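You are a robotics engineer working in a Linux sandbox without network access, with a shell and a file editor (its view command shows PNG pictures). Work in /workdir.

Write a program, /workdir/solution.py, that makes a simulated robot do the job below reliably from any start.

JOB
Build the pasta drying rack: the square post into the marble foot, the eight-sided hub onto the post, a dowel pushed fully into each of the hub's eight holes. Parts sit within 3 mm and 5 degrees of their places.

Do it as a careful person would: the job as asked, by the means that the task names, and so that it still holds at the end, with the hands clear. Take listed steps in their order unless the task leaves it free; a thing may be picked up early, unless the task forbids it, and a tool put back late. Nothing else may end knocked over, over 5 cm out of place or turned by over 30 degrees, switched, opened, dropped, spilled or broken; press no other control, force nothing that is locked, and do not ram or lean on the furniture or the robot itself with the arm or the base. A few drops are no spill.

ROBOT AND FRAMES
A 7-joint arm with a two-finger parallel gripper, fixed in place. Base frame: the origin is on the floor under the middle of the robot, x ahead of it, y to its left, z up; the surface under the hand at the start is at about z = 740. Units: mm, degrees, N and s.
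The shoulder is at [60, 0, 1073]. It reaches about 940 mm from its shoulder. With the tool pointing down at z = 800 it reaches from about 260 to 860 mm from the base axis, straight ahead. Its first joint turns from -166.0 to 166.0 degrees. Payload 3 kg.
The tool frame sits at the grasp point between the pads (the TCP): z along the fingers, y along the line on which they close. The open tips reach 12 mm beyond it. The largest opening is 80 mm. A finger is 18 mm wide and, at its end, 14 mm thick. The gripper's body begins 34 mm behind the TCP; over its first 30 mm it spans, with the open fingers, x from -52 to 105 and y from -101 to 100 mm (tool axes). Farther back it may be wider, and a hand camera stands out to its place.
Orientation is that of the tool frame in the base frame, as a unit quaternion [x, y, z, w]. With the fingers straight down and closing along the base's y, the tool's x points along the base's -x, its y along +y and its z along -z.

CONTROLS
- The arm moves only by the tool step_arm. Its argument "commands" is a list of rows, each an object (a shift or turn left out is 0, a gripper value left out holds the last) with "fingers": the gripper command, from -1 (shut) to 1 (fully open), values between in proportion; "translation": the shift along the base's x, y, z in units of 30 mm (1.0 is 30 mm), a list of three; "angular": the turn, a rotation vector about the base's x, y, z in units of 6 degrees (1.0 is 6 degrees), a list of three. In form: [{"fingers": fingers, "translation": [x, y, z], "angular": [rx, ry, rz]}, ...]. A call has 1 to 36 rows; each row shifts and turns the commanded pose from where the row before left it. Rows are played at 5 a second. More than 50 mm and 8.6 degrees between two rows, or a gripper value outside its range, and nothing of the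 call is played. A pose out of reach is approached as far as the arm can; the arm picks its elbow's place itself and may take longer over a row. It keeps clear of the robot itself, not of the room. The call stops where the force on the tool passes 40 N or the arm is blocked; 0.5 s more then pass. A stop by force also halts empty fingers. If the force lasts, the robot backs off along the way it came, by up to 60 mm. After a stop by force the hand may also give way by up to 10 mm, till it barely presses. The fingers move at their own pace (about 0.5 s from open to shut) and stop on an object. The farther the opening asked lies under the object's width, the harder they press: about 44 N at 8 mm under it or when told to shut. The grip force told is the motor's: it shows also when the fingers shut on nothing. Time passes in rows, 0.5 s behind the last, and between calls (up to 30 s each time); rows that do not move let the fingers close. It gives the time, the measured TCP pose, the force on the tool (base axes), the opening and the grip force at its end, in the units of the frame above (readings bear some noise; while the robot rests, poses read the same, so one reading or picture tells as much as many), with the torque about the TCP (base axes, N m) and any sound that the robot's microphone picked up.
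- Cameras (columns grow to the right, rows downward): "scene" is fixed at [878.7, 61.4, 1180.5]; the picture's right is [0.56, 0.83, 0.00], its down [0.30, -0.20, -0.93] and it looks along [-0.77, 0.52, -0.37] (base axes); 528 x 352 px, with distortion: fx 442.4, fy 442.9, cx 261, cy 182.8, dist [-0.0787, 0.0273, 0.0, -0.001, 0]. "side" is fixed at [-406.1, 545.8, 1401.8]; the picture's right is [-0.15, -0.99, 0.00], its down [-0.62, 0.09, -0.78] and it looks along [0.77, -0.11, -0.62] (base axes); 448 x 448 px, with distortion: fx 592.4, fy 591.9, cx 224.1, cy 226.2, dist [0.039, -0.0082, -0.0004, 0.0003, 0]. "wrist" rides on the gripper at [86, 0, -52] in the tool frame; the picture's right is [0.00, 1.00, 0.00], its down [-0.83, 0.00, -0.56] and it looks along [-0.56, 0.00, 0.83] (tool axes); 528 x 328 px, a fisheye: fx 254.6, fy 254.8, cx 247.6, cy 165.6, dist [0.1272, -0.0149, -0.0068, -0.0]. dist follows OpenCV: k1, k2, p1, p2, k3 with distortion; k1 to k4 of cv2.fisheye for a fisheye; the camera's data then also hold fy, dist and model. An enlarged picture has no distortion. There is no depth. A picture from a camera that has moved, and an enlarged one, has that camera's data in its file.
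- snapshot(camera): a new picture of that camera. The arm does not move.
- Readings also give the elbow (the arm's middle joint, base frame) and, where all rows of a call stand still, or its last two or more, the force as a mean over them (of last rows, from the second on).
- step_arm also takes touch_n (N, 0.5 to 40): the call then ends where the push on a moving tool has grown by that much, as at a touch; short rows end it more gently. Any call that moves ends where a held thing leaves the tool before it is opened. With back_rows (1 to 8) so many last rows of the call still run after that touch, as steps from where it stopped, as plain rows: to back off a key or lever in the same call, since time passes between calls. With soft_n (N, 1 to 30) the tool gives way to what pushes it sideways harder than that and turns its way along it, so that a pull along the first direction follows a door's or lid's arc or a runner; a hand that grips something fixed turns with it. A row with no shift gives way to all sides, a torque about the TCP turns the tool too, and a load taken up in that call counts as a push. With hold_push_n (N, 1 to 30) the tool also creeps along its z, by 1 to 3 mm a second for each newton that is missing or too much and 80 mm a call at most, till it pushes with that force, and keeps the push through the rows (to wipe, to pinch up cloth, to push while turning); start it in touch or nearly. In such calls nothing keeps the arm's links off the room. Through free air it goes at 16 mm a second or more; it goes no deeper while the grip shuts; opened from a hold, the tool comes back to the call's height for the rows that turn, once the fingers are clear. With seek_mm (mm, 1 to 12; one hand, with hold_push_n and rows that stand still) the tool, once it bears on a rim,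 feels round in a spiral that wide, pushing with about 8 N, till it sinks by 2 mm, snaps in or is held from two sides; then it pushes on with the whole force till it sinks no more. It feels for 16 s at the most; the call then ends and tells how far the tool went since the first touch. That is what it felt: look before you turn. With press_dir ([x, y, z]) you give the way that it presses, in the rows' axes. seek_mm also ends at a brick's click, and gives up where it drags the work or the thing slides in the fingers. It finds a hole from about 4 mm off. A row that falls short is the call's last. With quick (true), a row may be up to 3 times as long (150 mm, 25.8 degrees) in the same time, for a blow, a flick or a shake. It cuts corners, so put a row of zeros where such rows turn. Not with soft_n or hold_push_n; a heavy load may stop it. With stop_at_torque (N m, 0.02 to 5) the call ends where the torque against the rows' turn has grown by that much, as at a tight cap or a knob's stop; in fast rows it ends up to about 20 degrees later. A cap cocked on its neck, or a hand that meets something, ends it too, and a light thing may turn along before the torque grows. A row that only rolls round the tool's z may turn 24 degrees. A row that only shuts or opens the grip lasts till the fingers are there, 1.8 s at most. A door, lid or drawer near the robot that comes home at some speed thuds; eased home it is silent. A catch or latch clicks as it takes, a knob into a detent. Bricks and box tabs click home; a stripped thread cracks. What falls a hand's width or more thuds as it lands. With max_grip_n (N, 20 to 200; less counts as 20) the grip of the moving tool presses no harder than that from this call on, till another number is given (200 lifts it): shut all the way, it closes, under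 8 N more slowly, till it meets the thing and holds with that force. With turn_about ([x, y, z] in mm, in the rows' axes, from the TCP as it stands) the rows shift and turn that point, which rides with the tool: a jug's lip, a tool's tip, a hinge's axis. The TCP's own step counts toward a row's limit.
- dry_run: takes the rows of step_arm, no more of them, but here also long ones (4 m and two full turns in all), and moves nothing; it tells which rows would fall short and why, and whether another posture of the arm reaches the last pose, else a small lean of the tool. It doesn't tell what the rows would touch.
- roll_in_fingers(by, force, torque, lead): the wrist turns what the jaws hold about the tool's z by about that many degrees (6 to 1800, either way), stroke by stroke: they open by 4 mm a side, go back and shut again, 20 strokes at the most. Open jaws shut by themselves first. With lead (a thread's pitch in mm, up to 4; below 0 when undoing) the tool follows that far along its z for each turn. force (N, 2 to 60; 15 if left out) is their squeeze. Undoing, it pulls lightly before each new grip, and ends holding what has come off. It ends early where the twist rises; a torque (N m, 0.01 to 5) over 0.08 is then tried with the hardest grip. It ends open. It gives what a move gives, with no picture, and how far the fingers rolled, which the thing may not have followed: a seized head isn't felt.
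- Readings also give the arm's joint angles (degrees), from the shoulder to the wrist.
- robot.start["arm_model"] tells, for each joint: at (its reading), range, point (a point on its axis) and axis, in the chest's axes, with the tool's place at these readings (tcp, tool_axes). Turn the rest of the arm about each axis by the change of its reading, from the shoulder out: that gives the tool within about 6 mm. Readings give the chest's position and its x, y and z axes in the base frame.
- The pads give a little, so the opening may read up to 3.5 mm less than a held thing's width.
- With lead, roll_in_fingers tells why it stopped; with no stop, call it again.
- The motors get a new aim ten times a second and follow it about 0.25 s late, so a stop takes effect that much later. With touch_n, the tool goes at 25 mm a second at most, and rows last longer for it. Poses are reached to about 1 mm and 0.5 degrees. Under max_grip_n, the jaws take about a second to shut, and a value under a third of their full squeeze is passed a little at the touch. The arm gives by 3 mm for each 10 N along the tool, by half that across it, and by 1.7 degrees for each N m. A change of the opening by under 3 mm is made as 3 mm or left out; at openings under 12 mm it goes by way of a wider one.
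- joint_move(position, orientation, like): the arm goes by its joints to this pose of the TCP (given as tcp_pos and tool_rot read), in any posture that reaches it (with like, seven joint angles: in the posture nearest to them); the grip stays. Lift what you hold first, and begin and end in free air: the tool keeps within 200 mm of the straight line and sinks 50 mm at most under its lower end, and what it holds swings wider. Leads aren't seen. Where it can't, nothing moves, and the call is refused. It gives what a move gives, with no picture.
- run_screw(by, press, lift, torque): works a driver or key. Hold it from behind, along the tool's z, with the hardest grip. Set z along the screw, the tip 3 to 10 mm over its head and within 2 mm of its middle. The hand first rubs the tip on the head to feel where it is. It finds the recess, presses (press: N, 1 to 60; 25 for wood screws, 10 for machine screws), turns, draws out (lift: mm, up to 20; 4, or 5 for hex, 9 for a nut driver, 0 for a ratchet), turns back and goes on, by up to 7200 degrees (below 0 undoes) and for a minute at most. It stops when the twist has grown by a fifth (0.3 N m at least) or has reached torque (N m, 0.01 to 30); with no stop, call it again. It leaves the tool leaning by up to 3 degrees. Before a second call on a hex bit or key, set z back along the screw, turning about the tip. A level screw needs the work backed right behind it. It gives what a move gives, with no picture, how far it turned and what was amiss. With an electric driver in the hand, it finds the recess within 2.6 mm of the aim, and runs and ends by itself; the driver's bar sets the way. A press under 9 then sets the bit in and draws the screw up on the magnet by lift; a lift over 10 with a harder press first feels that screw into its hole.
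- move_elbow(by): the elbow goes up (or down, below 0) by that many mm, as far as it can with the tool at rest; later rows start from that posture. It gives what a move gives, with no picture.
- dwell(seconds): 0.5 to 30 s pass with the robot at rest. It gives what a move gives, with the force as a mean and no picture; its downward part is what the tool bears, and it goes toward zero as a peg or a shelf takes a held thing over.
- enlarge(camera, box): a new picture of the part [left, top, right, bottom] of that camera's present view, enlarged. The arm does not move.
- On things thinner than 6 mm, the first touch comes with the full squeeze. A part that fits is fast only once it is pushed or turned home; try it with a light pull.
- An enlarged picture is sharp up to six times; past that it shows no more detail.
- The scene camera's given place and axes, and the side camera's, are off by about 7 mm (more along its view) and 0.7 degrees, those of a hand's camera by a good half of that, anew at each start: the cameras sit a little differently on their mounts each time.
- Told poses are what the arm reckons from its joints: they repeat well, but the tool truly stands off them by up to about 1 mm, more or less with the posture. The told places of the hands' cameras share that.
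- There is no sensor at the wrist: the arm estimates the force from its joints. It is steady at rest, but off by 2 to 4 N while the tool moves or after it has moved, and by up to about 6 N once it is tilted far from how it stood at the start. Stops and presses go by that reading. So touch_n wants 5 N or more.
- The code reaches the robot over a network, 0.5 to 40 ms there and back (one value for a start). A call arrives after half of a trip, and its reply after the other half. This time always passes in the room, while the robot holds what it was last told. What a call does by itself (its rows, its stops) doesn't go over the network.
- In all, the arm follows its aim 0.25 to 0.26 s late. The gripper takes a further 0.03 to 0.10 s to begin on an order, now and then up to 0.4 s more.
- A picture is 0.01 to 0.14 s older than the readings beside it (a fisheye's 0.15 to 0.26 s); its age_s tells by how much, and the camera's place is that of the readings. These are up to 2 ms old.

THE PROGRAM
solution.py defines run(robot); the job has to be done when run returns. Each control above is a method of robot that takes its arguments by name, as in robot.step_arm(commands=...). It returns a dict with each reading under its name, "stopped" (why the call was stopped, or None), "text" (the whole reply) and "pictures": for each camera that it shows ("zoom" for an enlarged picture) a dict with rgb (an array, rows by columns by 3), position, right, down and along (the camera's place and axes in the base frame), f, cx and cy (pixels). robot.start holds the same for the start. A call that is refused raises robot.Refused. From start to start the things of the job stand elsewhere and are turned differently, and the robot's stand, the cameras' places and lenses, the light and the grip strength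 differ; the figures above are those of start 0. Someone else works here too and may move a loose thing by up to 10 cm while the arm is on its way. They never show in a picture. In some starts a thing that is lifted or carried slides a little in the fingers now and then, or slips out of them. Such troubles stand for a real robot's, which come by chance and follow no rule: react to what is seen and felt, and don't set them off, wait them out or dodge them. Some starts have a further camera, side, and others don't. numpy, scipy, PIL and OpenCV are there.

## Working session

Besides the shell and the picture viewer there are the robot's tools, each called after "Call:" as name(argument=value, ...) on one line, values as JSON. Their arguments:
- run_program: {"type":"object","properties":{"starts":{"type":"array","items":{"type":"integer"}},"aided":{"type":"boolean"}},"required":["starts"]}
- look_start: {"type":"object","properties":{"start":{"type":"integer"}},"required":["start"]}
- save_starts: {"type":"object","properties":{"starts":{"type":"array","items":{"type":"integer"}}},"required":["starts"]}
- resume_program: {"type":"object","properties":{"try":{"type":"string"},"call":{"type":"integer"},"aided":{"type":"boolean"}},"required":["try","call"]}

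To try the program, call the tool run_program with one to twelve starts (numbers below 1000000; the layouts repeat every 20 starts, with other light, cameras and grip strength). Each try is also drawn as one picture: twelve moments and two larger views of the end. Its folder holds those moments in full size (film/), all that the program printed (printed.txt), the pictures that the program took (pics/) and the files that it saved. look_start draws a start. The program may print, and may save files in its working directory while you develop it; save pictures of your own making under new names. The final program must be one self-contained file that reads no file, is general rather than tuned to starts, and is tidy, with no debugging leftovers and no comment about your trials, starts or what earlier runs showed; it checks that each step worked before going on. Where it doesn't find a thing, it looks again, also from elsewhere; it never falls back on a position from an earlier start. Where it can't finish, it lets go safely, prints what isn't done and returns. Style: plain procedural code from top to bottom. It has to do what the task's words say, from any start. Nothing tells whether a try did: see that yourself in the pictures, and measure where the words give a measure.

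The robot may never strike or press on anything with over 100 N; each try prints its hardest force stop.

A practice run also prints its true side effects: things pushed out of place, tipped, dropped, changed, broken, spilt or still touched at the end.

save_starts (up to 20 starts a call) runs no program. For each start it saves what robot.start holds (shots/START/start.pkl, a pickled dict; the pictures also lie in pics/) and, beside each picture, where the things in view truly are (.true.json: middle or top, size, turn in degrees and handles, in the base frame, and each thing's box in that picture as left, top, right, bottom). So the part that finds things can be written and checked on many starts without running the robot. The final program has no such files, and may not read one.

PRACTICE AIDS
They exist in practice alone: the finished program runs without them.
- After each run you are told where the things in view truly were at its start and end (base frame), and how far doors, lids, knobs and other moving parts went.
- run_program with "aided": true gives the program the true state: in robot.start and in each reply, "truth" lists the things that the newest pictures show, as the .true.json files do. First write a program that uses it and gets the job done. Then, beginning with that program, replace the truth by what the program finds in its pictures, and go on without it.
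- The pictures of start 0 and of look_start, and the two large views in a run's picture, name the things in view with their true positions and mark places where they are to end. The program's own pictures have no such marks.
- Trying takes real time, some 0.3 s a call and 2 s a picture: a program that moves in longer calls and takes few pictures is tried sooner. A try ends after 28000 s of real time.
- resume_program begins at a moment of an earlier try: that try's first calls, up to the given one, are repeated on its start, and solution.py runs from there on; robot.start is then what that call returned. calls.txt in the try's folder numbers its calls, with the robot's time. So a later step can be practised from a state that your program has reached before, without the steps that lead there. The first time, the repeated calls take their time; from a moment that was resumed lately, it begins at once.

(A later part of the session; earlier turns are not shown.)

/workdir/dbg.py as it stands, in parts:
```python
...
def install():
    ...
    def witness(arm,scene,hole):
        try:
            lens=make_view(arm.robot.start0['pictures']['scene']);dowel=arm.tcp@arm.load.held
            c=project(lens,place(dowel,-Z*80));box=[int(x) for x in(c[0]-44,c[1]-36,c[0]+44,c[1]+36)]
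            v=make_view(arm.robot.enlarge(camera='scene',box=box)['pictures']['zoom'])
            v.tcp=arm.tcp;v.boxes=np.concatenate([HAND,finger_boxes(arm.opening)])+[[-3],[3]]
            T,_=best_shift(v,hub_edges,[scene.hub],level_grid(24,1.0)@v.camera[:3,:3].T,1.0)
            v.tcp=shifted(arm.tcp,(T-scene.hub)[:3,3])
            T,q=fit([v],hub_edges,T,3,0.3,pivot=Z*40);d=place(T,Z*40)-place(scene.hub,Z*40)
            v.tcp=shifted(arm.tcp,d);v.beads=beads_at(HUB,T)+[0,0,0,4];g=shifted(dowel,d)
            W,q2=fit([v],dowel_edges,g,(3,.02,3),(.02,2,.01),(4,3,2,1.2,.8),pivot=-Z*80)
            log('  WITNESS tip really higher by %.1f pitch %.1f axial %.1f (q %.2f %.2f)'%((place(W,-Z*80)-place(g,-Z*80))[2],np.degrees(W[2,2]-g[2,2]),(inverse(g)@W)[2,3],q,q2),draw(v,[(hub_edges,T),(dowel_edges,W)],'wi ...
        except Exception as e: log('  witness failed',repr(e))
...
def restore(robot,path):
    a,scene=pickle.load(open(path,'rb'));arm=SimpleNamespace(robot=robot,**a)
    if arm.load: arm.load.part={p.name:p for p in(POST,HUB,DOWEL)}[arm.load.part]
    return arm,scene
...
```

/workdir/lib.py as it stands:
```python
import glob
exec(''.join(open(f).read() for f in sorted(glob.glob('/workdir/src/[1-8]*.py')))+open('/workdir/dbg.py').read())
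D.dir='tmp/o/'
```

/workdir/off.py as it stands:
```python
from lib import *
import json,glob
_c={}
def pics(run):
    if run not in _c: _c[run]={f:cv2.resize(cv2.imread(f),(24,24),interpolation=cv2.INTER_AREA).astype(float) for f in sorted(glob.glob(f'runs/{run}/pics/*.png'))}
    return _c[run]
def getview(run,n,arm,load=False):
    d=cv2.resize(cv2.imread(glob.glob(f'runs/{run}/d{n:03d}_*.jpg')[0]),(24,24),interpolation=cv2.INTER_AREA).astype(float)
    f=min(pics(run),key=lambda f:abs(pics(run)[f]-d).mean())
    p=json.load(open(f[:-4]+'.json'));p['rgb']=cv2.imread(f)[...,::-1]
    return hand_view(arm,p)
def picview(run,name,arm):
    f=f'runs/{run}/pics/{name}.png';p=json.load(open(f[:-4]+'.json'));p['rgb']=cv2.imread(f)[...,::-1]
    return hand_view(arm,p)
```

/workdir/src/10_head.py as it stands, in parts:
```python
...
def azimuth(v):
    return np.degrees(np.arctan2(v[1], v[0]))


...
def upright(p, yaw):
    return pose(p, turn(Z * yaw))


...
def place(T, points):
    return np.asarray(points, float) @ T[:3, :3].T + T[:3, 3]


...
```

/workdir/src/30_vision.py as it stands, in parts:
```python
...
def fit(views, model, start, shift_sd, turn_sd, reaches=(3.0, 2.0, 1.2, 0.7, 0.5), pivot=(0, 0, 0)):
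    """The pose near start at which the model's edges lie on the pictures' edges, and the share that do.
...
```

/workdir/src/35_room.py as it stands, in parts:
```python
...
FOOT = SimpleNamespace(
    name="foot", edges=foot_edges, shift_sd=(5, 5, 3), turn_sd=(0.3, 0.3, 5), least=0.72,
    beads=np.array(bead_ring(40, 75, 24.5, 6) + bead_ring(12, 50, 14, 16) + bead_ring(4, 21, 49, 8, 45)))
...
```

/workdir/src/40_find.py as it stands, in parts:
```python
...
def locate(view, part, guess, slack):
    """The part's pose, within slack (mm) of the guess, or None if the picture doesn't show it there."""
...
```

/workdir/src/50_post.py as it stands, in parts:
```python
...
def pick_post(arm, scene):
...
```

View /workdir/tmp/m.png

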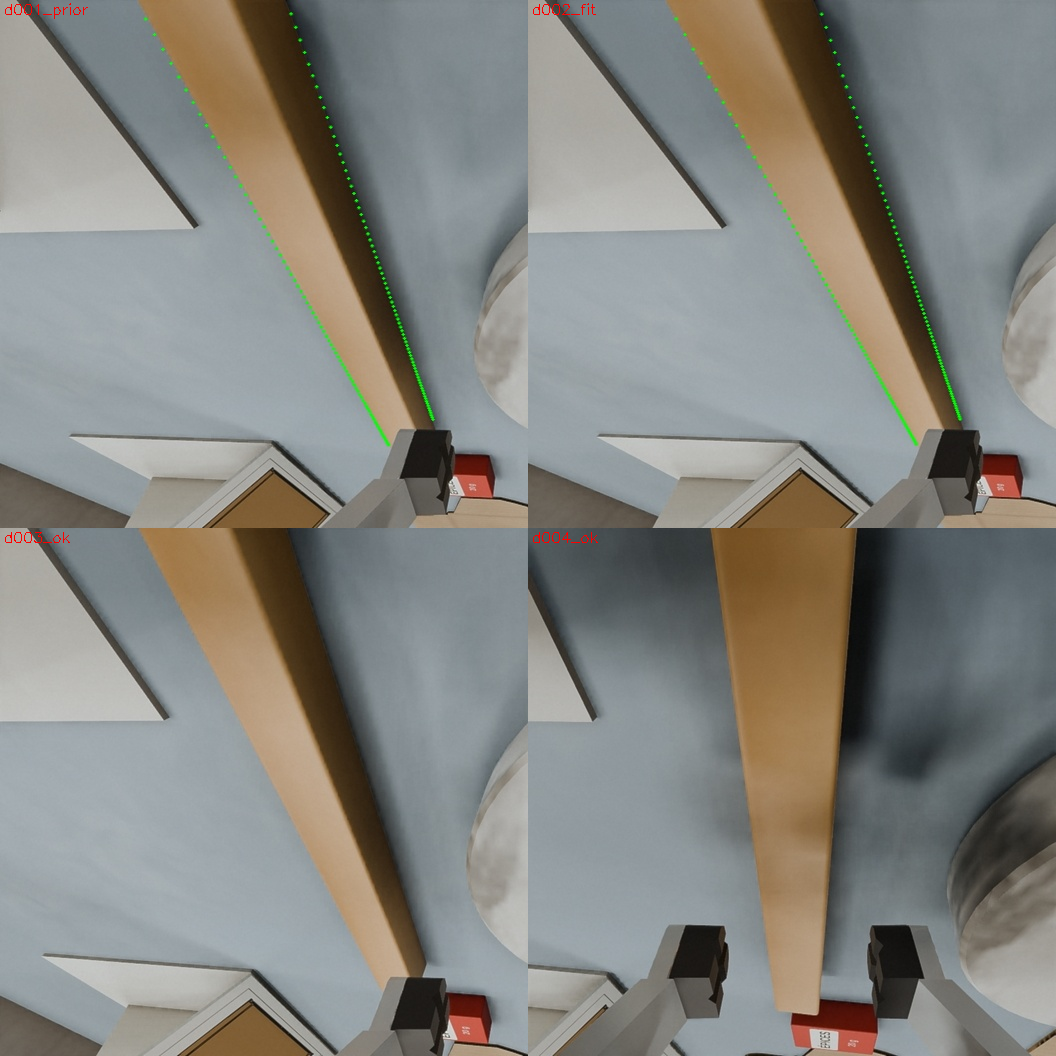

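```bash
cd /workdir && grep -h "PUSH\|WITNESS" runs/018_start[124]/log.txt runs/017_start0/log.txt | sed 's/ d[0-9]* est.*//; s/ q \[.*//; s/WITNESS tip really higher by/   W/' | cut -c1-190; grep -h "in hand dowel" runs/018_start*/log.txt | awk '{print}' | sed 's/.*change//' | cut -c1-70 | sort -k1,1 | awk 'NR%1==0' | head -60
```

```text
[166 246s]      W 0.0 pitch 0.0 axial 0.0 (q 0.52 0.00)
[177 262s]   PUSH hole 2 dir 77 from [ 1.  -0.2  2.9] f0 -1.3 1:0.1 3:0.2 6:0.4 9:1.3 12:1.0 16:0.5 18:0.2 21:0.8 24:0.6 25:3.6 27:5.9 -> 27.4
[208 318s]      W -1.0 pitch 0.2 axial 0.0 (q 0.52 1.00)
[219 334s]   PUSH hole 1 dir 32 from [1.  0.5 2.2] f0 0.7 1:-0.2 4:-0.7 7:-1.1 10:-0.7 13:-0.2 16:0.4 19:1.8 22:1.4 25:1.5 27:4.1 29:6.2 -> 29.4
[250 390s]      W 0.3 pitch 0.6 axial 3.0 (q 0.50 1.00)
[261 407s]   PUSH hole 3 dir 121 from [1.4 0.2 1.8] f0 -2.5 1:0.1 4:0.4 7:1.0 10:0.6 14:1.0 15:1.2 19:1.4 22:2.0 25:1.5 28:2.7 29:6.6 -> 29.1
[292 460s]      W -1.0 pitch -0.0 axial -0.0 (q 0.40 0.93)
[302 475s]   PUSH hole 0 dir -14 from [0.9 0.7 1.8] f0 1.7 1:-0.4 3:0.1 6:2.5 10:0.0 13:0.8 16:0.8 19:0.5 22:0.2 25:0.3 26:5.5 -> 26.3
[333 529s]      W 0.5 pitch 0.6 axial -0.0 (q 0.50 0.98)
[343 542s]   PUSH hole 4 dir 166 from [ 1.3 -0.6  2.1] f0 -2.4 1:0.2 4:0.3 7:0.8 9:1.4 13:1.8 15:1.3 18:1.1 22:1.3 24:1.8 26:6.7 -> 25.9
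[374 594s]      W -1.4 pitch 0.0 axial -0.1 (q 0.57 0.98)
[384 610s]   PUSH hole 7 dir -59 from [ 1.1 -0.1  2. ] f0 2.3 1:-0.0 4:-0.2 7:0.7 11:-0.0 13:0.0 16:0.4 19:0.9 22:0.5 23:3.8 25:6.2 -> 25.3
[415 659s]      W 0.4 pitch 0.0 axial 2.2 (q 0.59 0.78)
[424 671s]   PUSH hole 6 dir -104 from [0.9 0.3 1.7] f0 0.1 1:0.4 4:0.6 7:0.5 10:0.7 13:0.6 16:1.4 19:1.7 22:2.3 23:5.2 -> 23.2
[455 719s]      W -1.4 pitch 0.3 axial 1.0 (q 0.39 0.91)
[465 733s]   PUSH hole 5 dir -149 from [0.8 0.2 1.9] f0 -0.4 1:0.5 4:0.4 7:0.3 10:0.1 12:0.6 15:0.2 19:0.5 21:0.5 24:2.4 26:6.9 -> 25.7
[204 319s]      W -0.6 pitch -0.6 axial 3.3 (q 0.57 0.98)
[215 334s]   PUSH hole 2 dir 55 from [ 0.5 -0.2  2.3] f0 0.1 0:-2.1 4:-1.0 6:-0.8 10:-0.4 13:0.6 16:-0.5 18:-1.7 21:0.1 24:0.6 26:2.0 28:4.5 -> 28.3
[247 391s]      W -0.4 pitch -0.4 axial 0.5 (q 0.41 0.91)
[257 404s]   PUSH hole 3 dir 101 from [ 0.7 -0.1  2.4] f0 -1.7 1:1.2 4:1.4 7:2.1 10:3.0 12:2.8 16:2.9 19:3.2 22:2.8 24:4.8 25:8.0 -> 24.9
[289 458s]      W -0.8 pitch -0.4 axial 1.2 (q 0.62 0.97)
[293 464s]   PUSH hole 1 dir 11 from [0.5 0.5 2. ] f0 -1.1 1:0.4 4:-0.6 8:1.1 9:5.7 -> 9.4
[306 481s]      W -1.0 pitch -0.3 axial 1.9 (q 0.61 0.97)
[317 498s]   PUSH hole 1 dir 11 from [ 3.5 -0.5  2. ] f0 -1.5 1:2.1 4:-0.4 7:1.4 10:1.4 13:0.4 17:-0.9 19:-0.3 21:1.3 25:1.4 27:4.4 30:7.4 -> 29.7
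[349 550s]      W 1.7 pitch -1.8 axial 2.1 (q 0.55 0.67)
[359 566s]   PUSH hole 0 dir -34 from [ 1.2 -0.1  2.4] f0 -0.3 1:-0.1 4:-0.3 7:-0.0 10:1.4 13:0.6 16:0.2 19:0.7 22:0.8 25:0.6 27:5.1 -> 26.6
[390 618s]      W 0.4 pitch 0.5 axial -0.0 (q 0.48 0.75)
[393 623s]   PUSH hole 4 dir 145 from [1.3 0.1 1.8] f0 0.2 1:0.1 4:2.9 5:5.3 -> 5.1
[406 640s]      W -0.0 pitch 0.6 axial -0.0 (q 0.52 0.76)
[415 654s]   PUSH hole 4 dir 145 from [ 3.3 -0.1  2. ] f0 1.8 1:-0.7 3:0.0 7:0.4 10:-1.0 13:-0.4 16:0.5 18:0.5 22:1.3 24:4.8 -> 23.5
[446 705s]      W -0.6 pitch 0.4 axial 0.0 (q 0.48 0.54)
[456 718s]   PUSH hole 7 dir -79 from [ 1.2 -0.3  2.2] f0 0.8 1:-0.5 3:-0.1 7:1.0 9:0.7 13:1.1 16:0.7 19:2.0 21:1.6 22:5.1 25:6.4 -> 24.9
[487 767s]      W 0.0 pitch 0.0 axial 0.0 (q 0.58 0.00)
[497 782s]   PUSH hole 6 dir -124 from [ 0.6 -0.1  1.9] f0 0.5 1:0.4 3:-0.9 7:0.7 10:1.3 13:1.5 16:1.4 19:0.9 22:2.7 23:5.1 26:7.3 -> 25.6
[528 832s]      W 1.2 pitch 0.1 axial -1.5 (q 0.52 0.33)
[538 847s]   PUSH hole 5 dir -170 from [1.1 0.7 2. ] f0 2.3 0:-2.2 4:-0.7 7:-0.9 10:1.0 13:-0.9 16:-2.0 19:-1.7 22:-0.4 25:1.1 27:4.1 -> 26.5
[220 340s]      W -0.6 pitch 0.6 axial 0.0 (q 0.81 1.00)
[230 353s]   PUSH hole 2 dir 81 from [ 0.5 -0.4  1.9] f0 1.1 1:0.3 4:0.6 7:-0.3 10:0.0 13:-0.9 16:0.6 20:1.0 22:1.0 24:4.0 26:5.3 -> 25.6
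[261 407s]      W -0.4 pitch 0.2 axial -2.2 (q 0.67 0.95)
[270 421s]   PUSH hole 1 dir 36 from [0.8 0.4 1.7] f0 1.8 1:0.1 4:-0.7 7:0.1 11:0.8 13:0.3 17:-0.1 19:0.7 22:0.9 24:4.8 -> 24.4
[301 474s]      W 0.4 pitch 0.6 axial -0.0 (q 0.78 0.84)
[311 489s]   PUSH hole 3 dir 126 from [ 0.8 -0.7  2.4] f0 -0.8 2:0.2 4:0.6 7:0.5 10:0.5 13:0.6 16:1.7 20:1.3 22:0.7 25:2.6 26:6.9 -> 26.3
[342 541s]      W -0.3 pitch 0.3 axial 0.6 (q 0.91 0.99)
[352 557s]   PUSH hole 0 dir -9 from [0.3 0.2 2.5] f0 2.2 1:-0.1 4:0.5 7:-0.1 10:0.1 13:0.8 16:0.7 19:-0.1 23:0.4 25:1.6 27:4.8 -> 26.8
[383 608s]      W -0.8 pitch -0.0 axial -1.3 (q 0.64 1.00)
[393 621s]   PUSH hole 7 dir -54 from [ 1.5 -0.2  2.1] f0 2.0 1:-0.6 4:-0.4 7:1.5 10:0.7 13:0.7 16:0.7 20:0.7 22:1.5 24:4.8 27:6.0 -> 26.9
[424 671s]      W 0.0 pitch 0.0 axial 0.0 (q 0.61 0.00)
[433 685s]   PUSH hole 4 dir 171 from [ 1.  -0.1  2.3] f0 -1.3 1:0.1 4:-0.9 7:1.2 10:0.6 14:0.8 16:0.5 19:0.4 22:1.9 24:6.3 -> 24.4
[464 736s]      W -0.3 pitch 0.1 axial 0.0 (q 0.58 0.76)
[474 751s]   PUSH hole 6 dir -99 from [0.5 0.2 1.6] f0 0.3 1:0.1 4:0.2 8:0.7 11:1.1 13:0.3 17:2.0 20:0.9 22:0.4 24:4.9 26:6.0 -> 25.6
[505 800s]      W -0.3 pitch 0.3 axial 0.0 (q 0.65 0.79)
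[516 815s]   PUSH hole 5 dir -144 from [ 1.1 -0.2  2.6] f0 -0.7 0:-0.1 4:-0.8 7:0.2 10:0.4 13:-0.4 16:1.0 19:-0.3 23:-0.0 25:0.5 27:4.3 29:6.2 -> 29.0
[541 849s]      W 0.0 pitch 0.0 axial 0.0 (q 0.62 0.00)
[543 852s]   PUSH hole 4 dir 171 from [  0.9   0.  -20. ] f0 -2.9 23:5.5 24:10.3 -> 23.8
[568 887s]      W 0.0 pitch 0.0 axial 0.0 (q 0.55 0.00)
[570 890s]   PUSH hole 4 dir 171 from [  0.9   0.8 -20.2] f0 -1.9 23:3.2 24:7.9 -> 24.1
[312 432s]   PUSH hole 3 dir 71 from [ 0.2 -0.4  2.4] f0 -0.6 -0:0.5 2:0.7 4:2.6 5:6.8 -> 4.5
[337 467s]   PUSH hole 3 dir 72 from [0.6 0.4 2.2] f0 -0.9 0:0.5 2:0.2 4:2.9 8:-0.1 10:0.3 14:0.3 16:0.3 18:0.7 21:1.1 23:1.0 24:4.5 25:6.1 -> 25.4
[378 541s]   PUSH hole 2 dir 27 from [ 0.1 -0.2  2.6] f0 -0.9 0:0.4 2:1.1 4:2.2 6:7.1 -> 5.5
[395 566s]   PUSH hole 2 dir 27 from [0.8 0.3 2.4] f0 -1.0 -0:0.8 2:1.3 4:3.0 5:7.5 -> 5.5
[411 589s]   PUSH hole 2 dir 27 from [-1.8 -0.1  1.3] f0 -0.5 1:0.2 2:2.8 4:6.8 -> 3.8
[437 626s]   PUSH hole 2 dir 27 from [ 3.1 -0.1  2.3] f0 -0.5 -0:-0.0 2:0.2 4:0.1 7:0.5 9:0.2 12:0.4 15:0.9 17:-0.1 19:-0.9 21:-0.3 24:-0.4 25:3.3 27:5.8 -> 26.8
[486 706s]   PUSH hole 1 dir -18 from [-0.2  0.1  1.9] f0 1.1 0:0.3 3:-0.5 4:2.9 7:0.1 9:0.2 12:0.1 14:1.9 17:0.5 19:0.4 22:0.3 23:2.4 25:6.5 -> 24.5
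[537 787s]   PUSH hole 4 dir 117 from [0.1 0.6 1.9] f0 -1.0 0:1.0 3:0.4 5:0.7 7:0.8 9:3.9 12:1.3 15:1.4 18:1.7 19:1.6 22:1.1 25:0.6 27:1.8 28:4.4 29:7.1 -> 28.8
[586 868s]   PUSH hole 0 dir -63 from [-0.  -0.5  1.8] f0 1.6 0:-0.5 3:-0.7 5:-0.2 6:2.4 10:-1.0 12:-0.1 14:1.2 17:0.5 19:1.3 22:0.9 25:0.9 25:2.2 27:4.7 29:5.7 -> 28.6
[635 948s]   PUSH hole 7 dir -108 from [0.5 0.8 2.1] f0 0.9 0:-0.0 2:0.1 5:0.3 7:0.7 10:0.8 12:0.5 14:1.2 16:0.8 19:0.8 21:1.3 23:1.1 24:4.7 25:6.3 -> 25.2
[675 1015s]   PUSH hole 5 dir 162 from [0.1 0.3 2.6] f0 0.7 1:-0.4 2:-0.9 5:0.0 5:5.8 -> 5.1
[699 1051s]   PUSH hole 5 dir 162 from [0.4 0.4 2.2] f0 -0.4 0:0.3 2:-0.5 5:1.3 7:1.6 9:1.4 12:1.5 13:2.5 16:1.7 19:1.7 20:2.2 23:6.2 -> 22.8
[748 1130s]   PUSH hole 6 dir -153 from [-0.1 -0.2  2.2] f0 0.4 -0:0.5 3:0.6 5:0.5 7:0.3 9:4.3 12:-0.3 14:0.6 18:1.0 19:0.2 22:0.3 24:1.0 27:1.5 28:5.3 -> 27.8
[774 1159s]   PUSH hole 1 dir -18 from [-0.   0.6 -0.1] f0 0.6 2:4.2 3:7.2 -> 3.0
[800 1192s]   PUSH hole 1 dir -18 from [ 0.  -0.2  0.2] f0 0.2 1:0.6 2:6.4 -> 2.0
 [ 0.03  0.66 -0.65] turn [ 0.   -0.41  0.02] op 10.7 q 0.99 d069 d070
 [ 0.07 -0.54 -0.04] turn [-0.04 -0.32  0.29] op 10.8 q 0.97 d077 d078
 [ 0.1  -0.85 -1.55] turn [ 0.   -1.    0.22] op 10.7 q 0.92 d079 d080
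 [ 0.13  0.07 -0.88] turn [ 0.02 -0.8  -0.14] op 10.8 q 0.95 d081 d082
 [ 0.13  0.5  -0.93] turn [ 0.   -1.08 -0.01] op 10.9 q 0.97 d068 d069
 [ 0.13 -0.73 -0.36] turn [-0.02 -0.34  0.17] op 10.5 q 0.99 d087 d088
 [ 0.18 -0.08 -1.26] turn [-0.03 -1.14  0.19] op 10.8 q 0.95 d055 d056
 [ 0.18 -0.76 -0.51] turn [-0.04 -0.37  0.26] op 10.8 q 0.95 d067 d068
 [ 0.49  0.5  -0.41] turn [ 0.01 -0.22  0.04] op 11.0 q 0.92 d075 d076
 [ 0.57  0.31 -0.24] turn [ 0.02 -0.43  0.14] op 10.8 q 0.92 d115 d116
 [ 0.74 -0.38 -0.51] turn [-0.03 -0.24 -0.21] op 11.0 q 0.98 d105 d106
 [ 0.87 -0.56 -1.41] turn [ 0.04 -1.18  0.3 ] op 10.8 q 0.98 d085 d086
 [ 0.93  0.24 -0.25] turn [-0.02 -0.32 -0.14] op 10.8 q 0.99 d109 d110
 [ 1.01 -0.08 -0.46] turn [-0.   -0.09 -0.02] op 10.8 q 0.96 d097 d098
 [ 1.05  0.54 -0.85] turn [-0.04 -0.37 -0.25] op 10.9 q 0.99 d092 d093
 [ 1.05 -0.35 -0.55] turn [-0.02 -0.37 -0.16] op 11.0 q 0.99 d110 d111
 [ 1.11  0.07 -0.6 ] turn [ 0.01 -0.38  0.07] op 11.0 q 0.98 d093 d094
 [ 1.19  0.51 -2.  ] turn [-0.   -1.93 -0.02] op 10.9 q 0.99 d074 d075
 [ 1.36 -0.11 -2.11] turn [ 0.03 -1.42  0.17] op 10.8 q 0.93 d091 d092
 [ 1.53  0.75 -0.86] turn [ 0.   -0.43  0.01] op 10.8 q 0.98 d093 d094
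 [ 1.66 -0.58 -0.08] turn [-0.03 -0.33 -0.2 ] op 10.9 q 0.98 d098 d099
 [ 1.91 -0.27 -0.07] turn [ 0.   -0.12 -0.02] op 10.9 q 0.99 d080 d081
 [ 2.05 -0.51 -0.52] turn [-0.   -0.4  -0.01] op 10.8 q 0.93 d103 d104
 [ 2.29  0.42 -0.39] turn [ 0.03 -0.09  0.21] op 10.8 q 0.93 d071 d072
 [ 2.63 -0.5  -0.45] turn [-0.   -0.12 -0.03] op 10.9 q 0.99 d086 d087
 [-0.06  0.14 -2.15] turn [ 0.   -3.07  0.27] op 10.8 q 0.97 d049 d050
 [-0.06  0.26 -0.81] turn [ 0.   -0.34  0.15] op 11.0 q 1.00 d087 d088
 [-0.07 -0.11  0.04] turn [-0.05 -0.13  0.32] op 10.8 q 0.92 d065 d066
 [-0.13  0.24 -0.29] turn [-0.01 -0.24 -0.04] op 11.0 q 0.98 d081 d082
 [-0.13 -0.17 -0.39] turn [ 0.01 -0.17  0.04] op 11.0 q 1.00 d099 d100
 [-0.34 -0.86 -0.69] turn [ 0.02 -0.16  0.12] op 10.8 q 0.99 d111 d112
 [-0.61  0.5  -7.02] turn [ 0.05 -8.92  0.28] op 10.8 q 0.97 d073 d074
 [-0.63  0.39  0.41] turn [0.06 0.01 0.41] op 10.8 q 0.95 d061 d062
 [-20.54   0.02  -8.11] turn [-0.01 -9.39 -0.06] op 11.0 q 0.93 d104 d
```

```bash
cd /workdir && python3 - <<'E'
from off import *
for run,n,st in (('018_start1',35,'0082'),('018_start2',51,'0117'),('018_start3',54,'0125'),('018_start4',29,'0063'),('018_start4',55,'0137')):
    arm,scene=restore(None,f'runs/{run}/state_{st}_stand_post.pkl')
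    _,s0=restore(None,sorted(glob.glob(f'runs/{run}/state_*pick_post.pkl'))[0])
    v=getview(run,n,arm);v.beads=v.beads
    T=locate(v,FOOT,scene.foot,12);top=place(T,Z*55);ray=top-v.camera[:3,3]
    S=top+ray*(s0.table+55-top[2])/ray[2]
    g=upright(np.r_[S[:2],s0.table],azimuth(T[:3,0]));F,q=fit([v],foot_edges,g,(5,5,.1),(.05,.05,5),(1.2,.7,.5))
    c=place(s0.foot,Z*55)
    print(run,n,'ray',ray.round(),'free',(top-c).round(1),'snapped',(S-c).round(1),'refit',(place(F,Z*55)-c).round(1),'%.2f'%q,'yaw',round(azimuth(T[:3,0])-azimuth(s0.foot[:3,0]),1))
E
```

```text
018_start1 35 ray [ -30.  195. -300.] free [-0.4  1.3 -1.5] snapped [-0.3  0.3  0. ] refit [-0.3  0.3 -0. ] 0.88 yaw 0.1
018_start2 51 ray [  17.  161. -279.] free [ 0.4  0.6 -2. ] snapped [ 0.3 -0.6  0. ] refit [ 0.3 -0.7 -0. ] 0.97 yaw 0.1
018_start3 54 ray [  21.  205. -291.] free [ 1.5  1.3 -0.9] snapped [1.4 0.6 0. ] refit [ 1.4  0.6 -0. ] 0.95 yaw -0.2
018_start4 29 ray [ -99.  238. -358.] free [ 0.8  0.2 -2.1] snapped [ 1.3 -1.1  0. ] refit [ 1.3 -1.2 -0. ] 0.82 yaw 0.0
018_start4 55 ray [  -1.  177. -339.] free [ 0.6 -0.1 -1.2] snapped [ 0.6 -0.7  0. ] refit [ 0.7 -0.8 -0. ] 0.94 yaw 0.1
```

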